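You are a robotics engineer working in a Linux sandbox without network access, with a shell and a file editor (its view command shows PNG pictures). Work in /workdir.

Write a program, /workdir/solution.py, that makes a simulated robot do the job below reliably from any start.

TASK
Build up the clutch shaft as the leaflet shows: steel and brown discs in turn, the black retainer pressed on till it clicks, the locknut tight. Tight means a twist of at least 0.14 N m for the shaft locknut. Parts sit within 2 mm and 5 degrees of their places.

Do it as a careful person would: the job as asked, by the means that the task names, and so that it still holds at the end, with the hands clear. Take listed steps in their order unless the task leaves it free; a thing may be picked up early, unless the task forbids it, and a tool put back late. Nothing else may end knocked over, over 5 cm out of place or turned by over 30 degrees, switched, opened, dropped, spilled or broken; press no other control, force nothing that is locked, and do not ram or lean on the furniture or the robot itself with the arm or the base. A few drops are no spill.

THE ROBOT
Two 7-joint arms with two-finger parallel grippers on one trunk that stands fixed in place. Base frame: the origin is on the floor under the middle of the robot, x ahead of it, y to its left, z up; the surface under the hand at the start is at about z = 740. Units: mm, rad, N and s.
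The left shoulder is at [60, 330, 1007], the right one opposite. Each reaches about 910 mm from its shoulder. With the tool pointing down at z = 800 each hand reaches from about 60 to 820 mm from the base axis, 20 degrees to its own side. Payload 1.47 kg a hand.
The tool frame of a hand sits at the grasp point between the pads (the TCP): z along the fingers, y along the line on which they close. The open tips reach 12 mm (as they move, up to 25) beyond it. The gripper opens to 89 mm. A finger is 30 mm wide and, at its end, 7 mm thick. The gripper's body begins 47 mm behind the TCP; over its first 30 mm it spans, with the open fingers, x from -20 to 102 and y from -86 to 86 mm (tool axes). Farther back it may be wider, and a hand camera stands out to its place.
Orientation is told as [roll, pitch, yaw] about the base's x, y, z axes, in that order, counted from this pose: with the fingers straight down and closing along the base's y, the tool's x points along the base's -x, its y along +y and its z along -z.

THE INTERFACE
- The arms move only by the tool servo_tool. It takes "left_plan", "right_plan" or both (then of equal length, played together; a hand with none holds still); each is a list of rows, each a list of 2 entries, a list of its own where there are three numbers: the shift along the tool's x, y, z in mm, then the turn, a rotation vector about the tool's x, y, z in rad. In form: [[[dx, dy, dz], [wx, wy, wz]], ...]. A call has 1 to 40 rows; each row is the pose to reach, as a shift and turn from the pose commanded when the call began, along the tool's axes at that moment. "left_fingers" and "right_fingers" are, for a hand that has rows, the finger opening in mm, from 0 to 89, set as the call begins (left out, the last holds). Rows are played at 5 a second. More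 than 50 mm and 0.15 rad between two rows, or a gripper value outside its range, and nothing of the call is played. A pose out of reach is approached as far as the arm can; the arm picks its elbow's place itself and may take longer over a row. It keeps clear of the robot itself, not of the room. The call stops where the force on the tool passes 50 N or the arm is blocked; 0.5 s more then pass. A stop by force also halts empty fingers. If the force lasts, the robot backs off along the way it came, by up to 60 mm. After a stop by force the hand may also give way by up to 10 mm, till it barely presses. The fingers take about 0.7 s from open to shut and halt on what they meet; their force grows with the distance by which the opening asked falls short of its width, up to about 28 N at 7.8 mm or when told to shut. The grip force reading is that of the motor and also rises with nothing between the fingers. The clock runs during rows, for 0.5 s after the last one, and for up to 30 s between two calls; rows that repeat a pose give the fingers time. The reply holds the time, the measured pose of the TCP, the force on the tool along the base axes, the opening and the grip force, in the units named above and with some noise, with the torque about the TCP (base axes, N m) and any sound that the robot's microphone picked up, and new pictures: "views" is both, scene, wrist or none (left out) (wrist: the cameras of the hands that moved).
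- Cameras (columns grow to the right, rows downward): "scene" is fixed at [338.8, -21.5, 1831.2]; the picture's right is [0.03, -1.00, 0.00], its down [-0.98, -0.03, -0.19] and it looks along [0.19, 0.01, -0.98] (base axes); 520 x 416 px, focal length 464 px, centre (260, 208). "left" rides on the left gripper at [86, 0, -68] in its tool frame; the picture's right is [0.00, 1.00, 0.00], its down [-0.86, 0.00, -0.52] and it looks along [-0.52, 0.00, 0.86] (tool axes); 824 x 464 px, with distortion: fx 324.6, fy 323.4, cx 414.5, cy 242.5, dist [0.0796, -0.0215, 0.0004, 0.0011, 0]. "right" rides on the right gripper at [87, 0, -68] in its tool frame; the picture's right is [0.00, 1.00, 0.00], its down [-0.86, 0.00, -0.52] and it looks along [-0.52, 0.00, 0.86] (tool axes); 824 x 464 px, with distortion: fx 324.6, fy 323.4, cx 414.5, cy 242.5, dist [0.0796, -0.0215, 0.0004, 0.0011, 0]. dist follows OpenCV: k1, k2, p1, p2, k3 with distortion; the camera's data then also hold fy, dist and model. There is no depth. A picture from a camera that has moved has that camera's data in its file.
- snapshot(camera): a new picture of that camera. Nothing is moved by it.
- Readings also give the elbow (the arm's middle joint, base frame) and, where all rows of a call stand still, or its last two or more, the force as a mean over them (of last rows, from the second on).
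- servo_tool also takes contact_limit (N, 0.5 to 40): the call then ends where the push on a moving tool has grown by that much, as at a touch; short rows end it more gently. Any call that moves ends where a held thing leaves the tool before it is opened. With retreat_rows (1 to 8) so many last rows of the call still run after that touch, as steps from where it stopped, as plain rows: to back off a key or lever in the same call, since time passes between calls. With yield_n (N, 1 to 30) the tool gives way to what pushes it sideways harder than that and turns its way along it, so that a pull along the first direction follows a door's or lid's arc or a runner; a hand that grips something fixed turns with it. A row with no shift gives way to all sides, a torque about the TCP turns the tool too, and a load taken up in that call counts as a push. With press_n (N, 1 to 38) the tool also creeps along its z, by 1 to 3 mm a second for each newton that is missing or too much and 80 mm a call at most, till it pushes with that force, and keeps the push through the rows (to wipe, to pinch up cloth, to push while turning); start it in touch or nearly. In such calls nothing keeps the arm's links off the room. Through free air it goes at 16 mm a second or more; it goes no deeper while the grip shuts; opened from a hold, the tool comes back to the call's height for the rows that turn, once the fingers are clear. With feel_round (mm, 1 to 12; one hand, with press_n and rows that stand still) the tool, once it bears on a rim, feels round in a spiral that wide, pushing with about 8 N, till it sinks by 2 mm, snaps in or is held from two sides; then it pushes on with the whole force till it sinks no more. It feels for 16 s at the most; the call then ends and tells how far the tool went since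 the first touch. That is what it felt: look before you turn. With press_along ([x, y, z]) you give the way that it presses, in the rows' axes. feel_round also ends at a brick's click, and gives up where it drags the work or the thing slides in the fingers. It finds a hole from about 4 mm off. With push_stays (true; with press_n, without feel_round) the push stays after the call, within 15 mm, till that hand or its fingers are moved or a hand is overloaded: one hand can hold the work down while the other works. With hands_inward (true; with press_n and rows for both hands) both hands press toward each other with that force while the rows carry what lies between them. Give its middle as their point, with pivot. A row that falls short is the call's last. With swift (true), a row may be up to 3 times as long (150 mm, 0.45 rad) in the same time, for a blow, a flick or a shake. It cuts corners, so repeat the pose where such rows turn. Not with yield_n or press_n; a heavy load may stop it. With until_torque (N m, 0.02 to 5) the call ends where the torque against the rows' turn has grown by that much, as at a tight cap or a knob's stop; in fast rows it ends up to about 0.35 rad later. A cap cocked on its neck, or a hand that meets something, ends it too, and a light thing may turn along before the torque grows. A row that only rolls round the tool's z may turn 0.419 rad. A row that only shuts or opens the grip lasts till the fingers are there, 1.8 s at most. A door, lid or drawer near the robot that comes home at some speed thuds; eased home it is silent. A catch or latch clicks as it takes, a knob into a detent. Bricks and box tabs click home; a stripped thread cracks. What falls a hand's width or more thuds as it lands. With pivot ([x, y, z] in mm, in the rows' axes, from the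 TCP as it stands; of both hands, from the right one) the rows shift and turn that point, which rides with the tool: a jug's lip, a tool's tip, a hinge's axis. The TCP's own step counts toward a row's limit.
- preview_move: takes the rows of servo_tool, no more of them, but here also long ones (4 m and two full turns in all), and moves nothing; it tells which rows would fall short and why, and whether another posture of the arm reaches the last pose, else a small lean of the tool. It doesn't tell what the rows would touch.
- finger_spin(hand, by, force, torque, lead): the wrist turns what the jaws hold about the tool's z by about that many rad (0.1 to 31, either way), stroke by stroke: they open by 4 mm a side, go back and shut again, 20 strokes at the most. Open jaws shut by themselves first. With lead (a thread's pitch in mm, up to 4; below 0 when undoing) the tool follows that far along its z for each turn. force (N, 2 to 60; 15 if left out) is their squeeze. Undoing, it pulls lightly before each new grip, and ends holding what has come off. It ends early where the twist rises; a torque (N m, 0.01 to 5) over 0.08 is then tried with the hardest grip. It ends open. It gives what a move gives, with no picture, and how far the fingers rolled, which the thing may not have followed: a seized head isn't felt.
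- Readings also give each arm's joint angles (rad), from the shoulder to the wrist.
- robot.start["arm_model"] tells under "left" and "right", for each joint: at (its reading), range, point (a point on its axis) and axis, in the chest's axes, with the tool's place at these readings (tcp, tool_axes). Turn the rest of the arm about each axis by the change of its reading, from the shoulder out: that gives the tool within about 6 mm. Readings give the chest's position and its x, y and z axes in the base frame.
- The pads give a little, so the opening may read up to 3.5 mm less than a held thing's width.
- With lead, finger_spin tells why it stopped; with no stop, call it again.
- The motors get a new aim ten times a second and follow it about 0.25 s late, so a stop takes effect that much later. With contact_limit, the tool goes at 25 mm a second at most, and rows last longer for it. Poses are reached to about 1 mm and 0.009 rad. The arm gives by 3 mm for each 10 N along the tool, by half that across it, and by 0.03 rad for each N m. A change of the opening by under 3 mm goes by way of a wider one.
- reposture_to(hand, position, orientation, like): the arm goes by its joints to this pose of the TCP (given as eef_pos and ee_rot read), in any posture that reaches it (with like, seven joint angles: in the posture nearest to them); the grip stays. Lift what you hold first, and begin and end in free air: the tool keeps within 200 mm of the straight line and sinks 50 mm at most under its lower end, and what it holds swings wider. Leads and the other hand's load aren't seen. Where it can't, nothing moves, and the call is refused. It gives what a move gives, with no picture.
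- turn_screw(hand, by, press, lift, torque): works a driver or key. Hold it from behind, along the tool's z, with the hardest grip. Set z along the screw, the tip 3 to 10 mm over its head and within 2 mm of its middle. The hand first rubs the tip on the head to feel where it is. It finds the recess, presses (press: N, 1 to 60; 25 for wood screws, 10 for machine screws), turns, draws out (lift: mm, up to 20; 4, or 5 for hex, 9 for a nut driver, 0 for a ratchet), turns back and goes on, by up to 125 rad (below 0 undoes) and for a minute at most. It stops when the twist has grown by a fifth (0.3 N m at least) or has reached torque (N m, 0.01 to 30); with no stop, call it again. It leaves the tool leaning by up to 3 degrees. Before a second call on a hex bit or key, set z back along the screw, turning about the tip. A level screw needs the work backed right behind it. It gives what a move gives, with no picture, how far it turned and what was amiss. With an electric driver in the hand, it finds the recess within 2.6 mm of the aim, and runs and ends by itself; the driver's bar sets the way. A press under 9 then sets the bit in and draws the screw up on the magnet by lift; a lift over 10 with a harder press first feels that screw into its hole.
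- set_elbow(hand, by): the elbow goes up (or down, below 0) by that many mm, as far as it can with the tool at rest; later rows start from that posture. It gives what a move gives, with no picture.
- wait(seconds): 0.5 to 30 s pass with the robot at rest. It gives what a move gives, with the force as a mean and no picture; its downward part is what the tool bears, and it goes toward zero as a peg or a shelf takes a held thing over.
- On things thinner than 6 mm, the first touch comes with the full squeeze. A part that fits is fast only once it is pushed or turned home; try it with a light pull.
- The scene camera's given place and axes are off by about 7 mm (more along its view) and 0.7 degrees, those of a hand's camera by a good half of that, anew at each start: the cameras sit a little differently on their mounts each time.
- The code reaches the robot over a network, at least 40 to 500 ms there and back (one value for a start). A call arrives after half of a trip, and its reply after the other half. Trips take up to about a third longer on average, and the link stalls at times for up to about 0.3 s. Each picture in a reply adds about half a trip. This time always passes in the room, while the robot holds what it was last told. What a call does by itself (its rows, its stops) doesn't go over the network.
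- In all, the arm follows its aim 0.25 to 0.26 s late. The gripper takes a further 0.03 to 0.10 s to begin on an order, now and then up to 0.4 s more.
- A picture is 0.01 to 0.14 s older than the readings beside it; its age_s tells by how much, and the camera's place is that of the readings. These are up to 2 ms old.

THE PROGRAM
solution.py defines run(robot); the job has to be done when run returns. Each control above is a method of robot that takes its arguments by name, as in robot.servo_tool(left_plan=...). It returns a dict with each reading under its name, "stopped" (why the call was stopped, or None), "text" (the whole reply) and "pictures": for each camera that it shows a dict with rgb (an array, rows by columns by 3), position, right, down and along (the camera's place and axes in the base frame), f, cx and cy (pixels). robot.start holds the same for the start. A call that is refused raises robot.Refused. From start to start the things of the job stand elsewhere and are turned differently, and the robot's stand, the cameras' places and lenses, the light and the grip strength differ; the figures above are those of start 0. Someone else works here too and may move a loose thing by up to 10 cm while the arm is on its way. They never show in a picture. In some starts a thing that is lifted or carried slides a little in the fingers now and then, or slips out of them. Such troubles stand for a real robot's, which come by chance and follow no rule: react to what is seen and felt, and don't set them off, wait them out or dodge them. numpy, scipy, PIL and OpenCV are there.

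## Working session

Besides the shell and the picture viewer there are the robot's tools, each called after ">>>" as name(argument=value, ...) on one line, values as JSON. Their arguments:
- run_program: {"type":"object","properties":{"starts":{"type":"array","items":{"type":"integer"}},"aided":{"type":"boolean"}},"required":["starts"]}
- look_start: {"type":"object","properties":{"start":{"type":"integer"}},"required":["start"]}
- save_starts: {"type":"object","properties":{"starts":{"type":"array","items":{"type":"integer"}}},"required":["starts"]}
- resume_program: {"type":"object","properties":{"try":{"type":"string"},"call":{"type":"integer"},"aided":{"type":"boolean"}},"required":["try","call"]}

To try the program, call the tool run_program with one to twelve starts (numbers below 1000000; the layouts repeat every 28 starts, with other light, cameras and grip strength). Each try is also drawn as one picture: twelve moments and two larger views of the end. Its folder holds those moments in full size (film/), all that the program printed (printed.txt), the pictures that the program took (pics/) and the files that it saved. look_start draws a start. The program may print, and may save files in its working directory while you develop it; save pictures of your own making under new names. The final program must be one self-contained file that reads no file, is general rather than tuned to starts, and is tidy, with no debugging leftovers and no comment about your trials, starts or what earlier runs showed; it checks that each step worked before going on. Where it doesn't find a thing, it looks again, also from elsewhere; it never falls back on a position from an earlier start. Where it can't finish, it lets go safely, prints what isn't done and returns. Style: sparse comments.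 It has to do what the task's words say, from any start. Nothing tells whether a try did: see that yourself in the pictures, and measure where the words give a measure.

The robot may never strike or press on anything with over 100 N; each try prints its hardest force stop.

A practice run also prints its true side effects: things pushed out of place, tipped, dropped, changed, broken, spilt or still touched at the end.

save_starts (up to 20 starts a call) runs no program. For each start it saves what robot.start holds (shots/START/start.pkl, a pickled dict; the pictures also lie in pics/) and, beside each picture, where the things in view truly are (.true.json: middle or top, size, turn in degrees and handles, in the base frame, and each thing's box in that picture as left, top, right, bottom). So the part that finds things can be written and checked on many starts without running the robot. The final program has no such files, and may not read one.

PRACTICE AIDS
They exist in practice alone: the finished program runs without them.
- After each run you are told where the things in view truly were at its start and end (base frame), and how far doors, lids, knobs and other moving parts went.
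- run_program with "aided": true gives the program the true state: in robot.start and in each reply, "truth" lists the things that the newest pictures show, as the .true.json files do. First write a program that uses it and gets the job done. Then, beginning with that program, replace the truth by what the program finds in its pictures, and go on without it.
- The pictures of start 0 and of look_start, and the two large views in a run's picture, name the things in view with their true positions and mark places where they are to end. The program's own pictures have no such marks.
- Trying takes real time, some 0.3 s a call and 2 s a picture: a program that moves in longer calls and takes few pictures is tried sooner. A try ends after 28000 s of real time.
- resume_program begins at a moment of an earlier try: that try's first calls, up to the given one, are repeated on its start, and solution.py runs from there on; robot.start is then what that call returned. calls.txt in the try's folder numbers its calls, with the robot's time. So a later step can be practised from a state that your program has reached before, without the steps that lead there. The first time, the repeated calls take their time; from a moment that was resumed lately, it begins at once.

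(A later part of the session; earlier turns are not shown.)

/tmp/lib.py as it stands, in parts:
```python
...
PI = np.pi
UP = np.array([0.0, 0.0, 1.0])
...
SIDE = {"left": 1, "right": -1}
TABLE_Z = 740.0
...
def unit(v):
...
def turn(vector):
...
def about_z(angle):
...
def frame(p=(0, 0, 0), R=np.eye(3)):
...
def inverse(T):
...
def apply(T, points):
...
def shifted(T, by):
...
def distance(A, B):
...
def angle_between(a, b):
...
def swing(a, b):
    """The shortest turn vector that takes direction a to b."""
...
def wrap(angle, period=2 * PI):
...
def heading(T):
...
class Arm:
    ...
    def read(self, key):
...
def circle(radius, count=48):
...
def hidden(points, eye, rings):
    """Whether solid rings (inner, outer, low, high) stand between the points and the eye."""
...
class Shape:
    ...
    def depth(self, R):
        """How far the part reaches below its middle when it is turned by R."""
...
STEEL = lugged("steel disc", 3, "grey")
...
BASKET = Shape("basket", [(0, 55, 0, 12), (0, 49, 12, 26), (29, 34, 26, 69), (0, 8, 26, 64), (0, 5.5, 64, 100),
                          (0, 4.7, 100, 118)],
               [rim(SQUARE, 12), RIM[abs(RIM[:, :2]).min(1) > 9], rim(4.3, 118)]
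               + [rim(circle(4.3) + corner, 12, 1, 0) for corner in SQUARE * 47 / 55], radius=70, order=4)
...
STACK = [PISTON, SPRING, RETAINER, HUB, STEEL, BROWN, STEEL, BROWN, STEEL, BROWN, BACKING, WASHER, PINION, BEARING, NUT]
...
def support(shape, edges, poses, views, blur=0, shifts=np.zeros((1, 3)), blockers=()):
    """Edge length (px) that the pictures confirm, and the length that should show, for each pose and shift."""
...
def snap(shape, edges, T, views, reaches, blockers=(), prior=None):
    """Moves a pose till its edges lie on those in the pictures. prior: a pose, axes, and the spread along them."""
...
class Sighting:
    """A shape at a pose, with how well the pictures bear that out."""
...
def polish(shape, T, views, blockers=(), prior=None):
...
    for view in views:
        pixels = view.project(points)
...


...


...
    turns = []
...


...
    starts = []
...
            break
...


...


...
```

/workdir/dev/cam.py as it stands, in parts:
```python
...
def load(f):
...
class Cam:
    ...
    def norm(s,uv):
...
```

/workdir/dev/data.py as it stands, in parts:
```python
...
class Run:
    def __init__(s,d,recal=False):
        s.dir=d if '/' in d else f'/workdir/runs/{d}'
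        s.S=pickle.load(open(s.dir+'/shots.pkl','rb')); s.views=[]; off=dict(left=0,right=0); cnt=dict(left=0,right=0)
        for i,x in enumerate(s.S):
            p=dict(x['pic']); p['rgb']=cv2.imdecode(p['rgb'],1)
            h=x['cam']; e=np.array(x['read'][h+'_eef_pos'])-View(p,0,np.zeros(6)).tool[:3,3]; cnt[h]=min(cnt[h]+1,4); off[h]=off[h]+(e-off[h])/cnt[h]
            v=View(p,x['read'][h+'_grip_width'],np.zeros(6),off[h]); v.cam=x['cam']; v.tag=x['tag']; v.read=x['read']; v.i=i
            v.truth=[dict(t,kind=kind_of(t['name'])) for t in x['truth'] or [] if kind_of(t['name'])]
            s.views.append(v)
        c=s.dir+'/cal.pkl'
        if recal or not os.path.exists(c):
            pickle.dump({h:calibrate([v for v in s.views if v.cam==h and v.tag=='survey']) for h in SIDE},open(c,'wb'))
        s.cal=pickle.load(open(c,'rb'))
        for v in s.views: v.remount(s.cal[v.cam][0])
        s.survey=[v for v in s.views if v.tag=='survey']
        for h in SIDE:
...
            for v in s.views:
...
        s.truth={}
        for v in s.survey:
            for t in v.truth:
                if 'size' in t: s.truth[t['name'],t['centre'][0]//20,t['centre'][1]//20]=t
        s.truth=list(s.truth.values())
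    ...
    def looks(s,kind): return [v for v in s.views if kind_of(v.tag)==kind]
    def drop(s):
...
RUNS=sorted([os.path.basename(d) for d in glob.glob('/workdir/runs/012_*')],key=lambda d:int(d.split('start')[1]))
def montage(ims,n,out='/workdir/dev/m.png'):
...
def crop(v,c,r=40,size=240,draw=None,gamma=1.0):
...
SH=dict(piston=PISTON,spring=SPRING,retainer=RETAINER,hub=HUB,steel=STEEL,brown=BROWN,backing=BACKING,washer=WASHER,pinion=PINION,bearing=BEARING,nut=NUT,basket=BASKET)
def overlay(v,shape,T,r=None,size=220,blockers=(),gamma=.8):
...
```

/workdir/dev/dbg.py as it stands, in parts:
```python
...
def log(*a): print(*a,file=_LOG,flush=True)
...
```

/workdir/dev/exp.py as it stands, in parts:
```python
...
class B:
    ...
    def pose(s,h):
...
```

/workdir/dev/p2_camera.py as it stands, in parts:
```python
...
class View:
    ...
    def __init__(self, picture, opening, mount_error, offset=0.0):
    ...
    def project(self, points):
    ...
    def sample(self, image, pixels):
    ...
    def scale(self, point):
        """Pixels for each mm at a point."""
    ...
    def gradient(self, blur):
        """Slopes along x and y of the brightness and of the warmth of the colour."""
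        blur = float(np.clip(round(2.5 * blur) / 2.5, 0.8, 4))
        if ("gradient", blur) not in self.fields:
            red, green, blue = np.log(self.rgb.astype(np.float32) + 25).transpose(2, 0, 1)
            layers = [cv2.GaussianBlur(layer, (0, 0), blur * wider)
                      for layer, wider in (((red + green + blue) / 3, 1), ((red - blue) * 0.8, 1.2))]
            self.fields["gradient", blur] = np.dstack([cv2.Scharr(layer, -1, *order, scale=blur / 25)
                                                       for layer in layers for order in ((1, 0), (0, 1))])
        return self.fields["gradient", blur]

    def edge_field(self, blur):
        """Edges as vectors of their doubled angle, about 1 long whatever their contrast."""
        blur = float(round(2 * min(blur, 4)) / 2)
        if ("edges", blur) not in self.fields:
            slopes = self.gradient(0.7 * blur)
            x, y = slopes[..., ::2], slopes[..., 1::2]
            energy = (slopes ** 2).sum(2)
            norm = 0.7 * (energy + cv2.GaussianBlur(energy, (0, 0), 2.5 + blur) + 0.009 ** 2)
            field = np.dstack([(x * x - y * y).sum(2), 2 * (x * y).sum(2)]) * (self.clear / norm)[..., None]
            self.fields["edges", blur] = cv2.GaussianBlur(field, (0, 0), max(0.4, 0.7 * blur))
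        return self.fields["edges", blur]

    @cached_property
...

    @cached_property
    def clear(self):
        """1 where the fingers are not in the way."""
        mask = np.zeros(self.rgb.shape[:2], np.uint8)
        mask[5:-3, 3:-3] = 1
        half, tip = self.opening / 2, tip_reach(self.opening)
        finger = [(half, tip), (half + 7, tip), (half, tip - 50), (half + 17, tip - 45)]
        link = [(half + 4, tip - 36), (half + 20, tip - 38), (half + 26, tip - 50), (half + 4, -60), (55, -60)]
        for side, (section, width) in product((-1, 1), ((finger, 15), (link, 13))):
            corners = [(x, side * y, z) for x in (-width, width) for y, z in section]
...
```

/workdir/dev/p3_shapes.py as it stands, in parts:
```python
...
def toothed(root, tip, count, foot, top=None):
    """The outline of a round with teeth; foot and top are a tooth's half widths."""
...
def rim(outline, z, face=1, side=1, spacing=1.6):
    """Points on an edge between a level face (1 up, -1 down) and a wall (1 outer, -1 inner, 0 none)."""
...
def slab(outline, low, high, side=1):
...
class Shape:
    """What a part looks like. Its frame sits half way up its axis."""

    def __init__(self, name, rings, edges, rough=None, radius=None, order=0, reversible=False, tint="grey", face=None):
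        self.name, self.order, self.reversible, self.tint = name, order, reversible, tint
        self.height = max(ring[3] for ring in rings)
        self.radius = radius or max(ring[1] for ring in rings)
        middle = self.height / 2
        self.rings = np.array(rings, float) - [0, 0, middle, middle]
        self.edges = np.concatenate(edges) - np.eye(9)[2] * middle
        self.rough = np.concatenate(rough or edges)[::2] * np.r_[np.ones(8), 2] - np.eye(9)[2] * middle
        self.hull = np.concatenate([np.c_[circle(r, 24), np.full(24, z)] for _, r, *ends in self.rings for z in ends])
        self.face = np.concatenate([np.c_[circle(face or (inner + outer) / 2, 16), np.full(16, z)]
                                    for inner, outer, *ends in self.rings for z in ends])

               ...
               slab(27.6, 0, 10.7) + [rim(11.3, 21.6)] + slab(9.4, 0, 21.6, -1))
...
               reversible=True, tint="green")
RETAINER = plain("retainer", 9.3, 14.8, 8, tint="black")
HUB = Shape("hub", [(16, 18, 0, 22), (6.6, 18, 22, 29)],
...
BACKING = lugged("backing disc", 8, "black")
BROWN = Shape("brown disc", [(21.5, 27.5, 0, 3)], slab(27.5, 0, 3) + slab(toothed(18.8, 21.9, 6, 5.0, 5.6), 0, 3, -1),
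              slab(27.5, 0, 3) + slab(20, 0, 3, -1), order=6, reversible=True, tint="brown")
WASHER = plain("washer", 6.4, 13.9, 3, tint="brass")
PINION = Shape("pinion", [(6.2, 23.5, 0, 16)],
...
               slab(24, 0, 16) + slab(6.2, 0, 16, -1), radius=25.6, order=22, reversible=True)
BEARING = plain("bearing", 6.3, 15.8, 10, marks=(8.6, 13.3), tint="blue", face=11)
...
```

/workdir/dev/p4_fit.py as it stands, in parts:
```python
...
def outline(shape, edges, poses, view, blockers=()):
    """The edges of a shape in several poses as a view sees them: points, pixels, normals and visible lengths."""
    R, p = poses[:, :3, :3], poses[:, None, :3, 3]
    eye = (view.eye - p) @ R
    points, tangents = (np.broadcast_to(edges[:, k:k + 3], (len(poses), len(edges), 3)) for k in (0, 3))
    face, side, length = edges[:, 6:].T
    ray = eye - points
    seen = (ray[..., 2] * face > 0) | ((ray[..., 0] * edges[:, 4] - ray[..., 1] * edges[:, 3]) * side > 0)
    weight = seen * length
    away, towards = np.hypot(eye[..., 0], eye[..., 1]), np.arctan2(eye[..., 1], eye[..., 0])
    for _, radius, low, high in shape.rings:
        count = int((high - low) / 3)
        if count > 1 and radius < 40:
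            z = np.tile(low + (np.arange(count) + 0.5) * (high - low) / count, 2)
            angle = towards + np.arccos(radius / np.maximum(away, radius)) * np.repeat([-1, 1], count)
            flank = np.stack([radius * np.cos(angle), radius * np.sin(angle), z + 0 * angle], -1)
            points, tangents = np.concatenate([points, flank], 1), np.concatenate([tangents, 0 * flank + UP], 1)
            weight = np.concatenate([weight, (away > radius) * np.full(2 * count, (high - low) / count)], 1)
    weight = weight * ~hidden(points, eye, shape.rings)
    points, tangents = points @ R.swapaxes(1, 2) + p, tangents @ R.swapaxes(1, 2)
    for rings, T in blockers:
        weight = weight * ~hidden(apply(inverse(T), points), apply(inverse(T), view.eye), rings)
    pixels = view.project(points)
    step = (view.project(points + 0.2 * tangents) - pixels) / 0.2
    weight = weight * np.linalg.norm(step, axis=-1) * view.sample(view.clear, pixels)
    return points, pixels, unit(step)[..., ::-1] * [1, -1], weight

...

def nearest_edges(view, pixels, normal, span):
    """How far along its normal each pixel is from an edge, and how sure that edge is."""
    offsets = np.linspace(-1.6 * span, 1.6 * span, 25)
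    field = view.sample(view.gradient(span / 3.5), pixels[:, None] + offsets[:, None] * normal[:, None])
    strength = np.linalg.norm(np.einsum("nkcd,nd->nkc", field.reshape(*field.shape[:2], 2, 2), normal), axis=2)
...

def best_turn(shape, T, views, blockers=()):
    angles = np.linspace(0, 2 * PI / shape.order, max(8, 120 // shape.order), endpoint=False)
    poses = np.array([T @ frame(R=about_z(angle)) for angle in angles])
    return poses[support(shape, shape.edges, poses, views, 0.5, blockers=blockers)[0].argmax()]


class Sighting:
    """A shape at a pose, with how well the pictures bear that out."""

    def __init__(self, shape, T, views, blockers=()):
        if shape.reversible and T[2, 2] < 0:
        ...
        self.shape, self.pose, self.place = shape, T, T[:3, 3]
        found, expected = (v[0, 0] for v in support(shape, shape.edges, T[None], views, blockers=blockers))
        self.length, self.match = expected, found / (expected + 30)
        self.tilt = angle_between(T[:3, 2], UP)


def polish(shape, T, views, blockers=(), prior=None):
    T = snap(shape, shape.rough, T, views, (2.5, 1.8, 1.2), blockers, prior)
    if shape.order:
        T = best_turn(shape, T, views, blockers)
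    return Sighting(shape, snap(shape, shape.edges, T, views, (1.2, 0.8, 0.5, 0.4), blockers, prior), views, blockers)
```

```bash
cd /workdir/dev; cat > p5_search.py <<'EOF'


# ---------------------------------------------------------------- finding things

# Colours as the logarithms of red and of blue over green, against the grey of the table.
TINTS = {"grey": (0.02, -0.05), "black": (0.0, 0.0), "wood": (0.19, -0.28), "green": (-0.38, -0.35),
         "brown": (0.37, -0.46), "brass": (0.2, -0.54), "blue": (-0.42, 0.48)}
BOARD_Z, PEG_Z = TABLE_Z + 12, TABLE_Z + 21


def table_colour(views):
    colours = np.concatenate([view.colours[::6, ::6][view.clear[::6, ::6] > 0] for view in views])
    grey = np.array([0.0, 0.0, -0.03])
    for within in (0.16, 0.1):
        grey = np.median(colours[np.linalg.norm(colours[:, 1:] - grey[1:], axis=1) < within], axis=0)
    return grey


def colour_fits(shape, T, views, blockers=()):
    samples = []
    for view in views:
        points = apply(T, shape.face)
        pixels = view.project(points)
        seen = ~hidden(shape.face, apply(inverse(T), view.eye), shape.rings) & (view.sample(view.clear, pixels) > 0)
        for rings, place in blockers:
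            seen &= ~hidden(apply(inverse(place), points), apply(inverse(place), view.eye), rings)
        samples.append(view.sample(view.colours, pixels)[seen] - view.grey)
    samples = np.concatenate(samples)
    if len(samples) < 4:
        return True
    names = np.array(list(TINTS))
    nearest = names[np.linalg.norm(samples[:, None, 1:] - list(TINTS.values()), axis=2).argmin(1)]
    light = np.median(samples[:, 0])
    if shape.tint == "black":
        return np.isin(nearest, ("grey", "black")).mean() > 0.5 and light < -0.3
    if shape.tint == "grey":
        return np.isin(nearest, ("grey", "black", "wood")).mean() > 0.75 and light > (-0.5 if shape is STEEL else -0.9)
    return (nearest == shape.tint).mean() > 0.3


def grid(xs, ys, z=0.0):
    return np.stack([*np.meshgrid(xs, ys, indexing="ij"), np.full((len(xs), len(ys)), z)], -1)


def busy_spots(views, points, size):
    """Places on a grid of points where edges of all directions meet, the busiest first."""
    pitch = points[1, 0, 0] - points[0, 0, 0]
    total, weights = 0, 0.05
    for view in views:
        pixels = view.project(points)
        field = view.sample(view.edge_field(1), pixels)
        mixed = (cv2.GaussianBlur(np.linalg.norm(field, axis=2), (0, 0), size / pitch)
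                 - np.linalg.norm(cv2.GaussianBlur(field, (0, 0), size / pitch), axis=2))
        seen = cv2.GaussianBlur(view.sample(view.clear, pixels).astype(np.float32), (0, 0), size / pitch)
        weight = seen ** 4 * (300 / np.linalg.norm(points - view.eye, axis=2)) ** 3
        total, weights = total + mixed * weight, weights + weight
    busy = total / weights
    window = np.ones((2 * int(size / pitch) + 1,) * 2)
    peaks = (busy >= cv2.dilate(busy, window)) & (busy > 0.04)
    return points[peaks][np.argsort(-busy[peaks])]


def views_of(place, radius, views, count=4):
    """The views that show a place best."""
    ring = place + np.c_[circle(radius, 12), np.zeros(12)]
    worth = [view.sample(view.clear, view.project(ring)).mean() ** 2 * (view.eye[2] - place[2]) ** 0.5
             / np.linalg.norm(view.eye - place) ** 1.5 for view in views]
    return [views[k] for k in np.argsort(worth)[::-1][:count] if worth[k] > 0.35 * max(worth)]


def attitudes(most):
    """Ways to lie, about 15 degrees apart, tilted by at most so many degrees."""
    turns = []
    for tilt in np.radians(np.arange(0, most + 1, 15)):
        count = max(1, int(round(22 * np.sin(tilt))))
        turns += [about_z(2 * PI * k / count) @ turn([tilt, 0, 0]) for k in range(count)]
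    return turns


def merit(sighting):
    return (sighting.match - 0.3) * np.sqrt(sighting.length)


def best_of(shape, poses, views, shifts, tries, blockers=(), prior=None):
    """Tries all poses with all shifts roughly, and the most promising ones closely."""
    poses = np.array(poses)
    found, expected = support(shape, shape.rough, poses, views, 1.2, shifts, blockers)
    scores = (found - 0.2 * expected) / np.sqrt(expected + 30)
    starts = []
    for k in np.argsort(-scores.max(1)):
        T = shifted(poses[k], shifts[scores[k].argmax()])
        if all(distance(T, other) > 5 or angle_between(T[:3, 2], other[:3, 2]) > 0.4 for other in starts):
            starts.append(T)
        if len(starts) == tries:
            break
    sightings = [polish(shape, T, views, blockers, prior) for T in starts if colour_fits(shape, T, views, blockers)]
    return max((s for s in sightings if colour_fits(shape, s.pose, views, blockers)), key=merit, default=None)


def search_at(shape, place, views, levels, within=12, most=180, tries=3, blockers=()):
    """The best fit of a shape that rests near a place on one of the levels."""
    turns = attitudes(min(most, 90 if shape.reversible else 180))
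    poses = [frame([*place[:2], level + shape.depth(R)], R) for R in turns for level in levels]
    steps = np.arange(-within, within + 0.1, 2.0)
    shifts = grid(steps, steps).reshape(-1, 3)
    return best_of(shape, poses, views, shifts[np.linalg.norm(shifts, axis=1) <= within + 1], tries, blockers)


def find_basket(views):
    area = grid(np.arange(330, 860, 4.0), np.arange(-480, 480, 4.0), BOARD_Z + 25)
    steps = np.arange(-36, 37, 3.0)
    shifts, sightings = grid(steps, steps).reshape(-1, 3), []
    for spot in busy_spots(views, area, 32)[:8]:
        near = views_of(spot, 70, views, 5)
        poses = np.array([frame([*spot[:2], BOARD_Z + BASKET.height / 2], about_z(angle))
                          for angle in np.radians(np.arange(-45, 45, 5))])
        found, _ = support(BASKET, BASKET.rough, poses, near, 2, shifts)
        k, n = np.unravel_index(found.argmax(), found.shape)
        T = snap(BASKET, BASKET.edges, shifted(poses[k], shifts[n]), near, (3, 2, 1.2, 0.8, 0.5))
        sightings.append(Sighting(BASKET, T, near))
    return max(sightings, key=lambda s: s.match, default=None)
EOF
python - <<'EOF'
s=open('p2_camera.py').read()
s=s.replace("    @cached_property\n    def clear",'''    @cached_property
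    def colours(self):
        red, green, blue = np.log(self.rgb.astype(np.float32) + 8).transpose(2, 0, 1)
        return np.dstack([green, red - green, blue - green])

    @cached_property
    def clear''')
open('p2_camera.py','w').write(s)
s=open('data.py').read()
s=s.replace("        s.truth={}\n","        for h in SIDE:\n            g=table_colour([v for v in s.survey if v.cam==h])\n            for v in s.views:\n                if v.cam==h: v.grey=g\n        s.truth={}\n")
open('data.py','w').write(s)
EOF
cat > t_spots.py <<'EOF'
from data import *
for d in RUNS:
    r=Run(d); t0=time.time(); b=find_basket(r.survey); B=np.array(r.t('basket')['centre'])
    out=f"{d} basket {b.place-B} m {b.match:.2f} yaw {np.degrees(heading(b.pose)):.1f} {time.time()-t0:.1f}s"
    area=grid(np.arange(330,930,2.),np.arange(B[1]-480,B[1]+480,2.),757)
    sp={k:busy_spots(r.survey,area,k) for k in (8,16)}
    out+=f" n {len(sp[8])} {len(sp[16])}"
    for t in r.truth:
        if t['kind'] in SH and t['kind']!='basket':
            P=sp[8 if SH[t['kind']].radius<20 else 16]; e=np.linalg.norm(P[:,:2]-t['centre'][:2],axis=1)
            if e.min()>7: out+=f" {t['kind']}:{e.min():.0f}"
    print(out)
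EOF
python t_spots.py
```

```text
012_start0 basket [ 0.12 -0.26  0.21] m 0.62 yaw 0.0 6.5s n 324 84 piston:19 spring:11 hub:16 steel:14 brown:36 steel:17 brown:33 steel:16 brown:17 backing:33 pinion:21 retainer:8
012_start1 basket [ 0.24  0.49 -0.23] m 0.61 yaw 0.1 5.4s n 311 84 piston:32 spring:7 hub:11 steel:12 brown:14 steel:16 brown:35 steel:26 brown:19 backing:29 pinion:32
012_start3 basket [0.26 0.27 0.49] m 0.62 yaw 0.1 5.7s n 305 78 piston:34 spring:14 hub:13 steel:14 brown:20 steel:17 brown:31 steel:17 brown:13 backing:14 washer:7 pinion:25 retainer:7
012_start5 basket [ 0.23  0.4  -0.32] m 0.61 yaw 0.1 5.3s n 305 87 piston:11 spring:8 hub:11 steel:14 brown:16 steel:17 brown:31 steel:17 brown:13 backing:17 pinion:15 bearing:7 retainer:8 nut:9
012_start12 basket [ 0.22 -0.07  0.33] m 0.61 yaw 0.2 5.0s n 314 85 piston:15 spring:12 hub:19 steel:14 brown:14 steel:16 brown:33 steel:24 brown:19 backing:31 pinion:21 bearing:12 nut:9
012_start15 basket [ 0.4  -0.23  0.25] m 0.62 yaw 0.0 5.6s n 311 77 piston:14 spring:8 hub:22 steel:29 brown:36 steel:17 brown:35 steel:18 brown:19 backing:35 pinion:22 retainer:17 nut:8
012_start20 basket [-0.04 -0.45  1.59] m 0.54 yaw 0.2 5.5s n 324 81 piston:22 spring:15 hub:24 steel:14 brown:15 steel:16 brown:35 steel:15 brown:19 backing:26 pinion:24 bearing:9 retainer:14 nut:7
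012_start22 basket [ 0.72 -0.22  0.71] m 0.61 yaw 0.2 4.9s n 320 85 piston:21 spring:19 hub:20 steel:14 brown:13 steel:15 brown:36 steel:17 brown:16 backing:33 washer:7 pinion:20 bearing:10 nut:8
012_start26 basket [ 0.39  0.99 -0.94] m 0.61 yaw 0.3 5.7s n 314 80 spring:12 hub:25 steel:14 brown:15 steel:17 brown:35 steel:18 brown:15 backing:19 pinion:19 retainer:18
012_start27 basket [ 0.49 -0.03  1.29] m 0.62 yaw 0.1 5.1s n 320 75 piston:19 spring:10 steel:21 brown:15 steel:16 brown:33 steel:14 brown:21 backing:27 pinion:20 nut:9
```

```bash
cd /workdir/dev; python - <<'EOF'
s=open('p5_search.py').read()
a=s.index("def busy_spots"); b=s.index("def views_of")
s=s[:a]+'''def roundness(views, points, inner, outer):
    """For a grid of points: how well the edges between two distances from each run all the way round it."""
    pitch = points[1, 0, 0] - points[0, 0, 0]
    steps = np.arange(-int(outer / pitch), int(outer / pitch) + 1) * pitch
    x, y = np.meshgrid(steps, steps, indexing="ij")
    radius, angle = np.hypot(x, y), np.arctan2(y, x)
    band = ((radius >= inner) & (radius <= outer)) / np.maximum(radius, 1)
    band /= band.sum()
    total, weights = 0, 0.05
    for view in views:
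        pixels = view.project(points)
        field = view.sample(view.edge_field(1), pixels)
        normal = np.sqrt(field[..., 0] + 1j * field[..., 1])
        slope = [normal.real * step[..., 0] + normal.imag * step[..., 1] for step in np.gradient(pixels, axis=(0, 1))]
        level = (abs(normal) ** 2 * np.exp(2j * np.arctan2(slope[1], slope[0]))).astype(np.complex64)
        seen = cv2.filter2D(view.sample(view.clear, pixels).astype(np.float32), -1, band)
        weight = seen ** 4 * (300 / np.linalg.norm(points - view.eye, axis=2)) ** 3
        total, weights = total + level * weight, weights + weight
    level = (total / weights).astype(np.complex64)
    sectors = []
    for k in range(6):
        kernel = 6 * band * (abs(wrap(angle - k * PI / 3)) < PI / 6)
        sectors.append(cv2.filter2D(level.real.copy(), -1, kernel * np.cos(2 * angle))
                       + cv2.filter2D(level.imag.copy(), -1, kernel * np.sin(2 * angle)))
    return cv2.GaussianBlur(np.sort(sectors, axis=0)[:4].mean(0), (0, 0), 1)


def round_spots(views, points, inner, outer, count):
    score = roundness(views, points, inner, outer)
    window = np.ones((2 * int(0.6 * outer / (points[1, 0, 0] - points[0, 0, 0])) + 1,) * 2)
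    peaks = (score >= cv2.dilate(score, window)) & (score > 0)
    return points[peaks][np.argsort(-score[peaks])][:count]


'''+s[b:]
s=s.replace("busy_spots(views, area, 32)[:8]","round_spots(views, area, 25, 60, 8)")
open('p5_search.py','w').write(s)
EOF
cat > t_spots.py <<'EOF'
from data import *
ims=[]
for d in RUNS:
    r=Run(d); t0=time.time(); B=np.array(r.t('basket')['centre'])
    area=grid(np.arange(330,860,4.),np.arange(-480,480,4.),777); P=round_spots(r.survey,area,25,60,8); e=np.linalg.norm(P[:,:2]-B[:2],axis=1)
    out=f"{d} basket {e.min():.0f}#{e.argmin()} "
    area=grid(np.arange(330,930,2.),np.arange(B[1]-480,B[1]+480,2.),757)
    sp={k:round_spots(r.survey,area,*k,200) for k in ((5,18),(15,32))}
    if len(ims)<2: ims.append(np.vstack([np.clip(roundness(r.survey,area,*k)*900,0,255).astype(np.uint8) for k in sp])[...,None].repeat(3,2))
    for t in r.truth:
        if t['kind'] in SH and t['kind']!='basket':
            P=sp[(5,18) if SH[t['kind']].radius<20 else (15,32)]; e=np.linalg.norm(P[:,:2]-t['centre'][:2],axis=1)
            if e.min()>7 or e.argmin()>20: out+=f" {t['kind']}:{e.min():.0f}#{e.argmin()}"
    print(out,round(time.time()-t0))
montage(ims,2)
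EOF
python t_spots.py
```

```text
012_start0 basket 1#3  4
012_start1 basket 1#4  pinion:13#16 3
012_start3 basket 1#4  2
012_start5 basket 1#5  pinion:9#39 2
012_start12 basket 5#5  pinion:6#30 bearing:8#1 2
012_start15 basket 1#1  pinion:10#23 retainer:14#4 3
012_start20 basket 1#5  2
012_start22 basket 1#4  2
012_start26 basket 2#2  retainer:13#4 2
012_start27 basket 2#4  backing:7#3 2
```

```bash
cd /workdir/dev; python - <<'EOF'
s=open('p5_search.py').read()
s=s.replace('''def round_spots(views, points, inner, outer, count):
    score = roundness(views, points, inner, outer)
''','''def round_spots(views, points, inner, outer, count):
    score = np.max([roundness(views, points + lift * UP, inner, outer) for lift in (-8, 6)], axis=0)
''')
s=s.replace("round_spots(views, area, 25, 60, 8)","round_spots(views, area, 25, 60, 14)").replace("np.arange(-36, 37, 3.0)","np.arange(-18, 19, 3.0)")
s+='''

def overlap(a, b):
    return np.linalg.norm(a.place - b.place) < 0.75 * max(a.shape.radius, b.shape.radius) + 3


def find_parts(wanted, views, area, known):
    """Looks all over an area for the wanted shapes; what is known already is left out."""
    found, wanted = [], list(wanted)
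    spots = {large: round_spots(views, area, *((15, 32) if large else (5, 18)), 40) for large in (False, True)}
    for most, enough in ((0, 0.5), (60, 0.45), (180, 0.36)):
        sightings = []
        for shape in dict.fromkeys(wanted):
            for spot in spots[shape.radius > 20]:
                if any(np.linalg.norm((spot - s.place)[:2]) < 0.8 * s.shape.radius + 4 for s in known + found):
                    continue
                near = views_of(spot, shape.radius, views)
                if near and tint_near(shape, spot, near[0]):
                    levels = (TABLE_Z, BOARD_Z) + (PEG_Z,) * (most == 0)
                    sightings.append(search_at(shape, spot, near, levels, most=most, tries=2 if most else 1))
        sightings = [s for s in sightings if s and s.match > enough and rests(s)]
        for sighting in sorted(sightings, key=merit, reverse=True):
            if sighting.shape in wanted and not any(overlap(sighting, other) for other in known + found):
                wanted.remove(sighting.shape)
                found.append(sighting)
    return found


def rests(sighting):
    return TABLE_Z - 4 < sighting.place[2] - sighting.shape.depth(sighting.pose[:3, :3]) < PEG_Z + 6


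def tint_near(shape, place, view):
    steps = np.linspace(-1, 1, 25) * (shape.radius + 6)
    colours = view.sample(view.colours, view.project(place + grid(steps, steps))) - view.grey
    if shape.tint == "black":
        return (colours[..., 0] < -0.3).mean() > 0.05
    return (np.linalg.norm(colours[..., 1:] - TINTS[shape.tint], axis=-1) < 0.15).mean() > 0.01
'''
open('p5_search.py','w').write(s)
EOF
cat > t_find.py <<'EOF'
from data import *
cv2.setNumThreads(1)
for d in [RUNS[int(a)] for a in sys.argv[1:]]:
    r=Run(d); t0=time.time(); b=find_basket(r.survey); B=b.place
    area=grid(np.arange(330,930,2.),np.arange(B[1]-480,B[1]+480,2.),755)
    F=find_parts(STACK,r.survey,area,[b])
    out=f'{d} {time.time()-t0:.0f}s'
    for t in r.truth:
        if t['kind'] in SH and t['kind']!='basket':
            c=[f for f in F if f.shape is SH[t['kind']]]
            if not c: out+=f"\n   MISSING {t['kind']} {t['centre']} T{t['tilt']}"; continue
            f=min(c,key=lambda f:np.linalg.norm(f.place-t['centre'])); e=np.linalg.norm(f.place-t['centre'])
            if e>2.5 or abs(np.degrees(f.tilt)-t['tilt'])>8: out+=f"\n   OFF {t['kind']} {t['centre']} T{t['tilt']} got {f.place} T{np.degrees(f.tilt):.0f} m {f.match:.2f}"
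    print(out+'\n   ',' '.join(f"{f.shape.name[:4]}:{f.match:.2f}" for f in F),flush=True)
    pickle.dump([(f.shape.name,f.pose) for f in [b]+F],open(r.dir+'/found.pkl','wb'))
EOF
export OMP_NUM_THREADS=1 OPENBLAS_NUM_THREADS=1; (timeout 560 python t_find.py 0 1 2 3 4 > /tmp/a.txt 2>&1 &  timeout 560 python t_find.py 5 6 7 8 9 > /tmp/b.txt 2>&1; wait); cat /tmp/a.txt /tmp/b.txt
```

```text
012_start0 35s
    stee:0.83 stee:0.75 stee:0.75 back:0.72 brow:0.64 pist:0.66 brow:0.63 reta:0.76 bear:0.68 wash:0.77 lock:0.66 brow:0.59 hub:0.63 spri:0.68 pini:0.42
012_start1 31s
   OFF pinion [796.0, -460.0, 754.0] T16 got [753.28 162.93 769.45] T56 m 0.56
    stee:0.80 stee:0.75 stee:0.75 back:0.74 pist:0.69 brow:0.64 brow:0.64 reta:0.77 bear:0.69 spri:0.72 wash:0.76 brow:0.57 lock:0.64 pini:0.56 hub:0.47
012_start3 36s
   OFF pinion [530.0, -259.0, 760.0] T0 got [685.98 448.1  765.17] T44 m 0.41
    stee:0.82 stee:0.74 stee:0.74 back:0.72 pist:0.75 brow:0.65 brow:0.64 brow:0.64 bear:0.66 reta:0.74 wash:0.71 lock:0.55 hub:0.52 spri:0.62 pini:0.41
012_start5 25s
   OFF pinion [460.0, -215.0, 756.0] T18 got [749.13 350.77 776.91] T57 m 0.50
    stee:0.83 stee:0.75 stee:0.74 back:0.72 bear:0.74 brow:0.65 brow:0.64 pist:0.70 brow:0.61 lock:0.68 spri:0.70 reta:0.72 wash:0.71 hub:0.52 pini:0.50
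012_start12 25s
   OFF pinion [463.0, -354.0, 756.0] T20 got [745.71 214.79 786.63] T60 m 0.48
    stee:0.81 stee:0.76 back:0.75 stee:0.75 pist:0.70 brow:0.64 brow:0.63 brow:0.63 reta:0.79 bear:0.67 wash:0.74 spri:0.71 hub:0.59 lock:0.54 pini:0.48
012_start15 60s
   OFF hub [789.0, -358.0, 762.0] T25 got [753.01 240.55 760.19] T120 m 0.43
    stee:0.81 back:0.72 stee:0.73 stee:0.71 bear:0.78 brow:0.64 pist:0.67 brow:0.62 spri:0.72 wash:0.74 brow:0.59 lock:0.53 reta:0.48 pini:0.42 hub:0.43
012_start20 37s
   OFF steel [640.0, 85.0, 762.0] T0 got [640.64  84.85 764.47] T0 m 0.78
   OFF washer [530.0, -245.0, 762.0] T0 got [ 529.93 -244.35  764.56] T7 m 0.73
   MISSING bearing [780.0, -404.0, 755.0] T44
    stee:0.78 stee:0.75 stee:0.72 back:0.70 brow:0.62 brow:0.61 brow:0.58 pist:0.60 wash:0.73 lock:0.59 hub:0.51 reta:0.60 spri:0.55 pini:0.38
012_start22 25s
   OFF pinion [461.0, -294.0, 756.0] T19 got [759.42 239.94 763.35] T59 m 0.47
    stee:0.83 stee:0.76 back:0.73 stee:0.74 pist:0.70 brow:0.64 reta:0.76 brow:0.64 wash:0.77 brow:0.61 bear:0.58 hub:0.57 spri:0.59 lock:0.51 pini:0.47
012_start26 50s
   OFF pinion [787.0, -282.0, 756.0] T20 got [761.87 165.74 763.89] T61 m 0.40
    stee:0.77 stee:0.79 back:0.73 stee:0.72 pist:0.70 bear:0.72 brow:0.64 brow:0.64 brow:0.64 wash:0.73 hub:0.60 reta:0.62 spri:0.54 lock:0.62 pini:0.40
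012_start27 46s
   OFF spring [562.0, 317.0, 754.0] T90 got [562.82 314.98 755.94] T32 m 0.40
   OFF hub [512.0, -199.0, 762.0] T27 got [794.53 271.28 769.91] T126 m 0.47
   OFF washer [580.0, -195.0, 762.0] T0 got [ 580.25 -193.98  764.97] T2 m 0.74
   OFF pinion [674.0, -378.0, 760.0] T0 got [797.55 204.92 773.84] T50 m 0.51
    stee:0.74 back:0.73 stee:0.72 stee:0.74 bear:0.72 brow:0.64 brow:0.65 reta:0.74 pist:0.64 brow:0.61 wash:0.74 lock:0.55 pini:0.51 hub:0.47 spri:0.40
```

```bash
cd /workdir/dev
cat > t_fp.py <<'EOF'
from data import *
ims=[]
for i,k in ((1,'pinion'),(9,'pinion'),(9,'hub'),(9,'spring'),(0,'pinion')):
    r=Run(RUNS[i]); F=dict(pickle.load(open(r.dir+'/found.pkl','rb'))); T=F[SH[k].name]
    vs=views_of(T[:3,3],SH[k].radius,r.survey)
    ims+=[overlay(v,SH[k],T,size=160) for v in (vs*4)[:4]]
    c=np.array(r.t(k)['centre']); vs=views_of(c,SH[k].radius,r.survey)
    ims+=[crop(v,c,SH[k].radius*1.2+5,160,gamma=.8) for v in (vs*4)[:4]]
montage(ims,8)
EOF
python t_fp.py
```

```text
(no output)
```

View /workdir/dev/m.png

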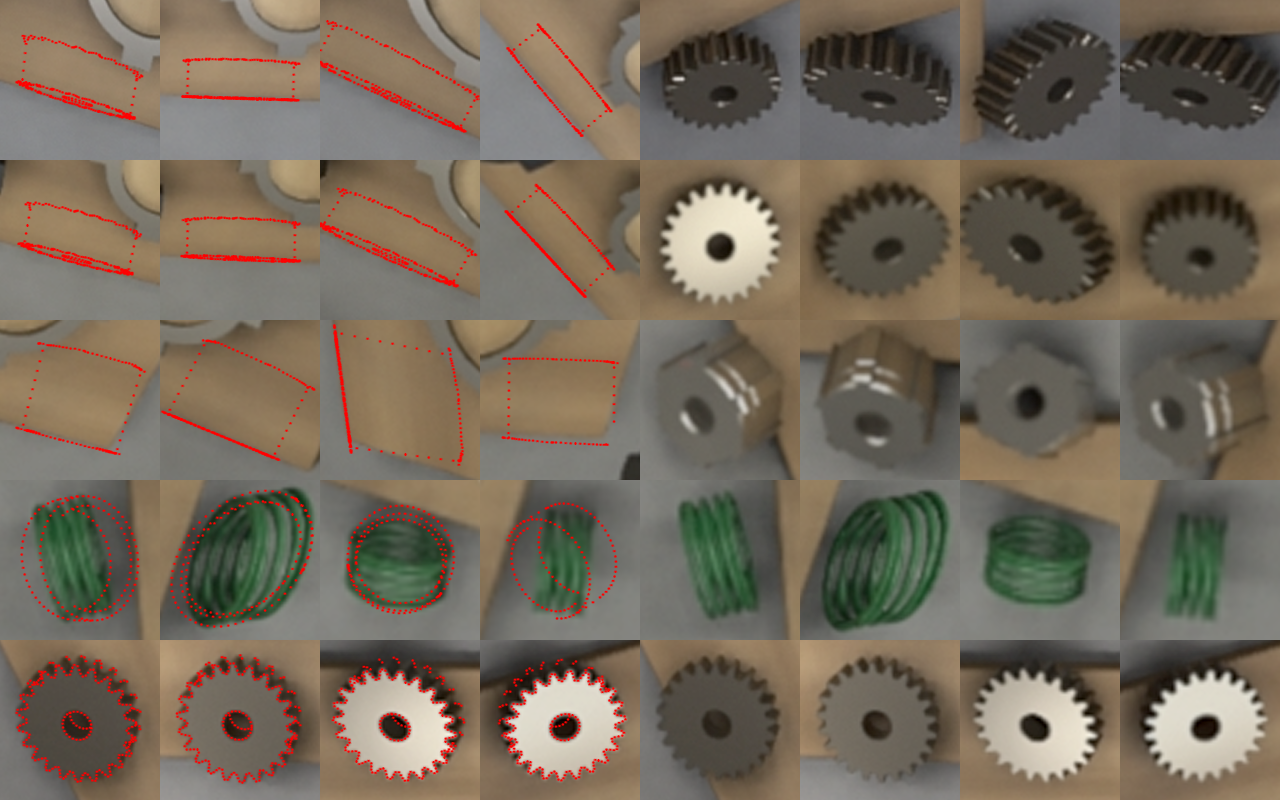

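```bash
cd /workdir/dev; python - <<'EOF'
s=open('p4_fit.py').read()
a='''    seen = (ray[..., 2] * face > 0) | ((ray[..., 0] * edges[:, 4] - ray[..., 1] * edges[:, 3]) * side > 0)
    weight = seen * length
'''
b='''    wall_shows = (ray[..., 0] * edges[:, 4] - ray[..., 1] * edges[:, 3]) * side > 0
    weight = np.maximum(np.clip(4 * face * unit(ray)[..., 2] - 0.4, 0, 1), wall_shows * (side > 0))
    weight = np.maximum(weight, wall_shows * np.clip(4 * abs(unit(ray)[..., 2]) - 0.4, 0, 1)) * length
'''
assert a in s; s=s.replace(a,b)
a=s.index("        found, expected = (v[0, 0] for v in support(shape, shape.edges, T[None]"); b=s.index("def polish")
s=s[:a]+'''        self.tilt = angle_between(T[:3, 2], UP)
        found, expected = np.zeros(3), np.zeros(3)
        sways = np.array(list(product((0, -0.5, 0.5), repeat=2)))
        for view in views:
            _, pixels, normal, weight = (v[0] for v in outline(shape, shape.edges, T[None], view, blockers))
            angle = 2 * np.arctan2(normal[:, 1], normal[:, 0])
            field = view.sample(view.edge_field(0), pixels + view.scale(self.place) * sways[:, None])
            agreement = weight * (field[..., 0] * np.cos(angle) + field[..., 1] * np.sin(angle))
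            main = np.angle(weight @ np.exp(1j * angle))
            sector = np.round((angle - main) * 3 / (2 * PI)).astype(int) % 3
            found += np.bincount(sector, agreement[agreement.sum(1).argmax()], 3)
            expected += np.bincount(sector, weight, 3)
        self.length = expected.sum()
        self.match = (found.sum() / (self.length + 30) + (found / (expected + 10)).min()) / 2


'''+s[b:]
open('p4_fit.py','w').write(s)
s=open('p5_search.py').read()
a='''        seen = ~hidden(shape.face, apply(inverse(T), view.eye), shape.rings) & (view.sample(view.clear, pixels) > 0)
'''
b='''        eye = apply(inverse(T), view.eye)
        seen = ~hidden(shape.face, eye, shape.rings) & (view.sample(view.clear, pixels) > 0) & (abs(unit(eye)[2]) > 0.2)
'''
assert a in s; s=s.replace(a,b)
s=s.replace('''    if len(samples) < 4:
        return True''','''    if len(samples) < 4:
        return False''')
s=s.replace('''np.isin(nearest, ("grey", "black", "wood")).mean() > 0.75 and''','''np.isin(nearest, ("grey", "black")).mean() > 0.5 and''')
s=s.replace("tries=2 if most else 1","tries=1 + most // 60")
open('p5_search.py','w').write(s)
s=open('p3_shapes.py').read()
a=s.index('SPRING = '); b=s.index('RETAINER = ')
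s=s[:a]+'''SPRING = Shape("spring", [(12.6, 15, 0, 14)], slab(14.9, 0.6, 13.4) + slab(12.7, 0.6, 13.4, -1),
               reversible=True, tint="green")
'''+s[b:]
s=s.replace('''               slab(toothed(21.5, 25.7, 22, 2.4, 0.8), 0, 16) + slab(6.2, 0, 16, -1),''','''               [rim(toothed(21.5, 25.7, 22, 2.4, 0.8), 16), rim(24.8, 0, -1)] + slab(6.2, 0, 16, -1),''')
open('p3_shapes.py','w').write(s)
EOF
cat > t_close.py <<'EOF'
from data import *
cv2.setNumThreads(1)
ims=[]
for d in [RUNS[int(a)] for a in sys.argv[2:]]:
    r=Run(d); out=d
    for k in ('piston','spring','retainer','hub','pinion','bearing','nut'):
        t=r.t(k); c=np.array(t['centre'])+[4,-5,0]; t0=time.time()
        for nm,vs in (('S',views_of(c,SH[k].radius,r.survey)),('C',r.looks(k)[:2])):
            s=search_at(SH[k],c,vs,(740,752),tries=4)
            if s is None: out+=f'\n   {k} {nm} NONE T{t["tilt"]}'; continue
            e=np.linalg.norm(s.place-t['centre'])
            if e>2 or abs(np.degrees(s.tilt)-t['tilt'])>6 or s.match<.5: out+=f"\n   {k} {nm} T{t['tilt']} got {s.place-t['centre']} T{np.degrees(s.tilt):.0f} m {s.match:.2f}"
        r.drop()
    print(out,flush=True)
EOF
export OMP_NUM_THREADS=1 OPENBLAS_NUM_THREADS=1; (timeout 560 python t_close.py a 0 1 2 3 4 > /tmp/a.txt 2>&1 &  timeout 560 python t_close.py b 5 6 7 8 9 > /tmp/b.txt 2>&1; wait); cat /tmp/a.txt /tmp/b.txt
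```

```text
012_start0
   spring C T0 got [-0.51  0.21  2.05] T2 m 0.62
   pinion S T0 got [0.19 0.28 0.22] T1 m 0.43
   pinion C T0 got [ 2.18 -4.51  1.53] T39 m 0.21
012_start1
   hub S T21 got [ 0.1  -0.24 -0.11] T20 m 0.48
   pinion S T16 got [ 0.64 -0.2  -0.61] T15 m 0.27
   pinion C T16 got [ 6.8  -0.99 11.33] T88 m 0.07
012_start3
   hub S T0 got [ 1.48  0.58 -0.21] T1 m 0.47
   pinion S T0 got [0.57 0.28 0.37] T1 m 0.41
   pinion C T0 got [0.26 0.42 1.42] T1 m 0.48
012_start5
   hub S T0 got [ 0.95  0.73 -0.98] T1 m 0.44
   pinion S T18 got [ 0.33  0.37 -0.4 ] T17 m 0.36
   pinion C T18 got [-5.22  0.43 -2.22] T13 m 0.12
012_start12
   pinion S T20 got [ 0.5  -0.43  0.07] T19 m 0.38
   pinion C T20 got [-3.29 -0.89 -2.61] T5 m 0.13
012_start15
   retainer S T0 got [-0.46 -0.48 -0.45] T1 m 0.47
   hub S T25 got [ 1.44 -3.34 -4.95] T17 m 0.34
   hub C T25 got [-1.18 -0.08  0.8 ] T25 m 0.43
   pinion S T0 got [0.43 0.24 0.35] T1 m 0.42
   pinion C T0 got [-3.23  0.43  4.83] T2 m 0.34
012_start20
   piston C T15 got [ 0.28 -1.69  2.31] T14 m 0.65
   spring C T36 got [0.18 1.78 1.09] T38 m 0.56
   retainer C T43 got [ 0.85  0.82 -1.19] T46 m 0.49
   pinion S T0 got [ 0.5  -0.76  0.66] T0 m 0.45
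   pinion C T0 got [-1.34 -1.2   3.53] T1 m 0.54
   bearing S T44 got [ 0.53 -1.91 -0.47] T45 m 0.32
   bearing C T44 got [-2.48 -1.47  3.57] T48 m 0.50
   nut C T0 got [-0.93 -1.22  3.05] T2 m 0.64
012_start22
   pinion S T19 got [ 1.03  0.06 -0.74] T18 m 0.36
   pinion C T19 got [-4.42  1.59 -3.35] T5 m 0.18
   bearing S T0 got [ 1.56 -0.51  0.1 ] T6 m 0.56
   bearing C T0 got [ 1.53 -0.55 -1.3 ] T3 m 0.62
012_start26
   retainer S T0 got [ 0.36  0.98 -2.86] T15 m 0.61
   retainer C T0 got [ 1.03  1.12 -2.61] T1 m 0.69
   pinion S T20 got [ 0.85  0.59 -1.41] T19 m 0.32
   pinion C T20 got [ 1.19 -0.6  -1.82] T29 m 0.09
   nut C T180 got [ 0.01  0.45 -0.23] T174 m 0.72
012_start27
   hub S T27 got [ 0.45 -0.32  0.34] T24 m 0.41
   pinion S T0 got [ 0.25 -0.17  0.45] T1 m 0.42
   pinion C T0 got [-0.69  0.25  2.24] T0 m 0.53
```

```bash
cd /workdir/dev; python - <<'EOF'
s=open('p3_shapes.py').read()
s=s.replace('''    def __init__(self, name, rings, edges, rough=None, radius=None, order=0, reversible=False, tint="grey", face=None):
        self.name, self.order, self.reversible, self.tint = name, order, reversible, tint
''','''    def __init__(self, name, rings, edges, rough=None, radius=None, order=0, reversible=False, tint="grey",
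                 face=None, grain=0.8):
        self.name, self.order, self.reversible, self.tint, self.grain = name, order, reversible, tint, grain
''')
s=s.replace("slab(24, 0, 16) + slab(6.2, 0, 16, -1), radius=25.6, order=22, reversible=True)","slab(23.8, 0, 16) + slab(6.2, 0, 16, -1), radius=25.6, order=22, reversible=True, grain=2.2)")
s=s.replace("[rim(toothed(21.5, 25.7, 22, 2.4, 0.8), 16), rim(24.8, 0, -1)]","[rim(toothed(21.5, 25.7, 22, 2.4, 0.8), 16)]")
open('p3_shapes.py','w').write(s)
s=open('p2_camera.py').read()
s=s.replace("np.clip(round(2.5 * blur) / 2.5, 0.8, 4))","0.8 * 1.35 ** np.clip(np.round(np.log(max(blur, 0.8) / 0.8) / 0.3), 0, 7))")
s=s.replace("        blur = float(round(2 * min(blur, 4)) / 2)\n","        blur = float(round(2 * blur) / 2 if blur < 2 else min(round(blur), 6))\n")
s=s.replace("self.gradient(0.7 * blur)","self.gradient(blur)").replace("(0, 0), 2.5 + blur)","(0, 0), 2.5 + 1.4 * blur)").replace("max(0.4, 0.7 * blur))","np.clip(blur, 0.4, 2.5))")
open('p2_camera.py','w').write(s)
s=open('p5_search.py').read()
s=s.replace("poses, views, 1.2, shifts","poses, views, shape.grain, shifts").replace("poses, near, 2, shifts","poses, near, 1.4, shifts").replace("view.edge_field(1)","view.edge_field(0.8)")
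s=s.replace('''def rests(sighting):''','''def settled(sighting, views, blockers=()):
    """The fit again, now knowing that the part lies on the table, the board or a peg."""
    shape, T = sighting.shape, sighting.pose
    for _ in range(2):
        flat = np.sin(angle_between(T[:3, 2], UP)) < 0.12
        R = turn(swing(T[:3, 2], UP * np.sign(T[2, 2]))) @ T[:3, :3] if flat else T[:3, :3]
        lowest = T[2, 3] - shape.depth(R)
        level = min((TABLE_Z, BOARD_Z) + (PEG_Z,) * (shape in PEGGED), key=lambda z: abs(z - lowest))
        if abs(level - lowest) > 4:
            return sighting
        guess = shifted(frame(T[:3, 3], R), (level - lowest) * UP)
        spread = [5, 5, 0.15, 0.004, 0.004, 0.3] if flat else [5, 5, 0.5, 0.2, 0.2, 0.3]
        T = snap(shape, shape.edges, T, views, (1.2, 0.8, 0.5, 0.4), blockers, (guess, np.eye(3), spread))
    better = Sighting(shape, T, views, blockers)
    return better if better.match > 0.85 * sighting.match else sighting


def rests(sighting):''')
open('p5_search.py','w').write(s)
s=open('p3_shapes.py').read()
s+="PEGGED = (STEEL, BROWN, BACKING, WASHER)\n"
open('p3_shapes.py','w').write(s)
s=open('p4_fit.py').read()
s=s.replace("def nearest_edges(view, pixels, normal, span):","def nearest_edges(view, pixels, normal, span, blur=0):").replace("view.gradient(span / 3.5)","view.gradient(max(blur, span / 3.5))")
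s=s.replace("normal, span)\n            slope","normal, span,\n                                      shape.grain * scale * (edges is shape.rough and shape.grain > 1))\n            slope")
a=s.index("def best_turn"); b=s.index("class Sighting")
s=s[:a]+'''def best_turn(shape, T, views, blockers=()):
    angles = np.linspace(0, 2 * PI / shape.order, max(8, 120 // shape.order), endpoint=False)
    poses = np.array([T @ frame(R=about_z(angle)) for angle in angles])
    shifts = np.array(list(product((0, -1.2, 1.2), repeat=3))) if shape.grain > 1 else np.zeros((1, 3))
    found, _ = support(shape, shape.edges, poses, views, 0.35, shifts, blockers)
    k, n = np.unravel_index(found.argmax(), found.shape)
    return shifted(poses[k], shifts[n])


'''+s[b:]
open('p4_fit.py','w').write(s)
s=open('t_close.py').read()
s=s.replace("            e=np.linalg","            s=settled(s,vs); e=np.linalg").replace("s.match<.5","s.match<.45")
open('t_close.py','w').write(s)
EOF
export OMP_NUM_THREADS=1 OPENBLAS_NUM_THREADS=1; (timeout 560 python t_close.py a 0 1 2 3 4 > /tmp/a.txt 2>&1 &  timeout 560 python t_close.py b 5 6 7 8 9 > /tmp/b.txt 2>&1; wait); cat /tmp/a.txt /tmp/b.txt
```

```text
012_start0
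   pinion S T0 got [0.13 0.35 0.02] T0 m 0.44
012_start1
   hub C T21 got [ 1.4  -1.06  1.14] T29 m 0.48
   pinion S T16 got [ 0.17  0.23 -0.18] T15 m 0.21
   pinion C T16 got [-0.01  0.3   0.06] T15 m 0.43
012_start3
   spring S T32 got [ 1.23  1.14 -1.15] T27 m 0.57
   pinion S T0 got [0.44 0.25 0.03] T0 m 0.40
012_start5
   pinion S T18 got [ 0.38  0.29 -0.99] T17 m 0.39
012_start12
   pinion S T20 got [ 0.51 -0.68 -0.46] T19 m 0.37
012_start15
   hub S T25 got [ 0.34 -2.03 -3.  ] T17 m 0.34
   pinion S T0 got [0.49 0.24 0.03] T0 m 0.43
012_start20
   piston C T15 got [ 1.5  -1.87  0.23] T15 m 0.65
   spring C T36 got [0.31 1.85 0.77] T38 m 0.57
   pinion S T0 got [ 0.81 -1.    0.02] T0 m 0.41
   pinion C T0 got [-1.13 -1.45  3.08] T0 m 0.56
   bearing S T44 got [ 0.43 -1.83 -0.31] T45 m 0.33
   bearing C T44 got [-1.42 -2.57  0.44] T48 m 0.46
012_start22
   pinion S T19 got [ 1.11 -0.   -1.17] T18 m 0.32
012_start26
   retainer S T0 got [ 0.37  0.98 -2.87] T15 m 0.61
   pinion S T20 got [ 0.4   0.93 -0.85] T19 m 0.24
   pinion C T20 got [ 0.49  1.   -0.38] T19 m 0.37
012_start27
   hub S T27 got [ 0.32 -0.39 -0.72] T24 m 0.41
   pinion S T0 got [ 0.3  -0.16  0.  ] T0 m 0.40
```

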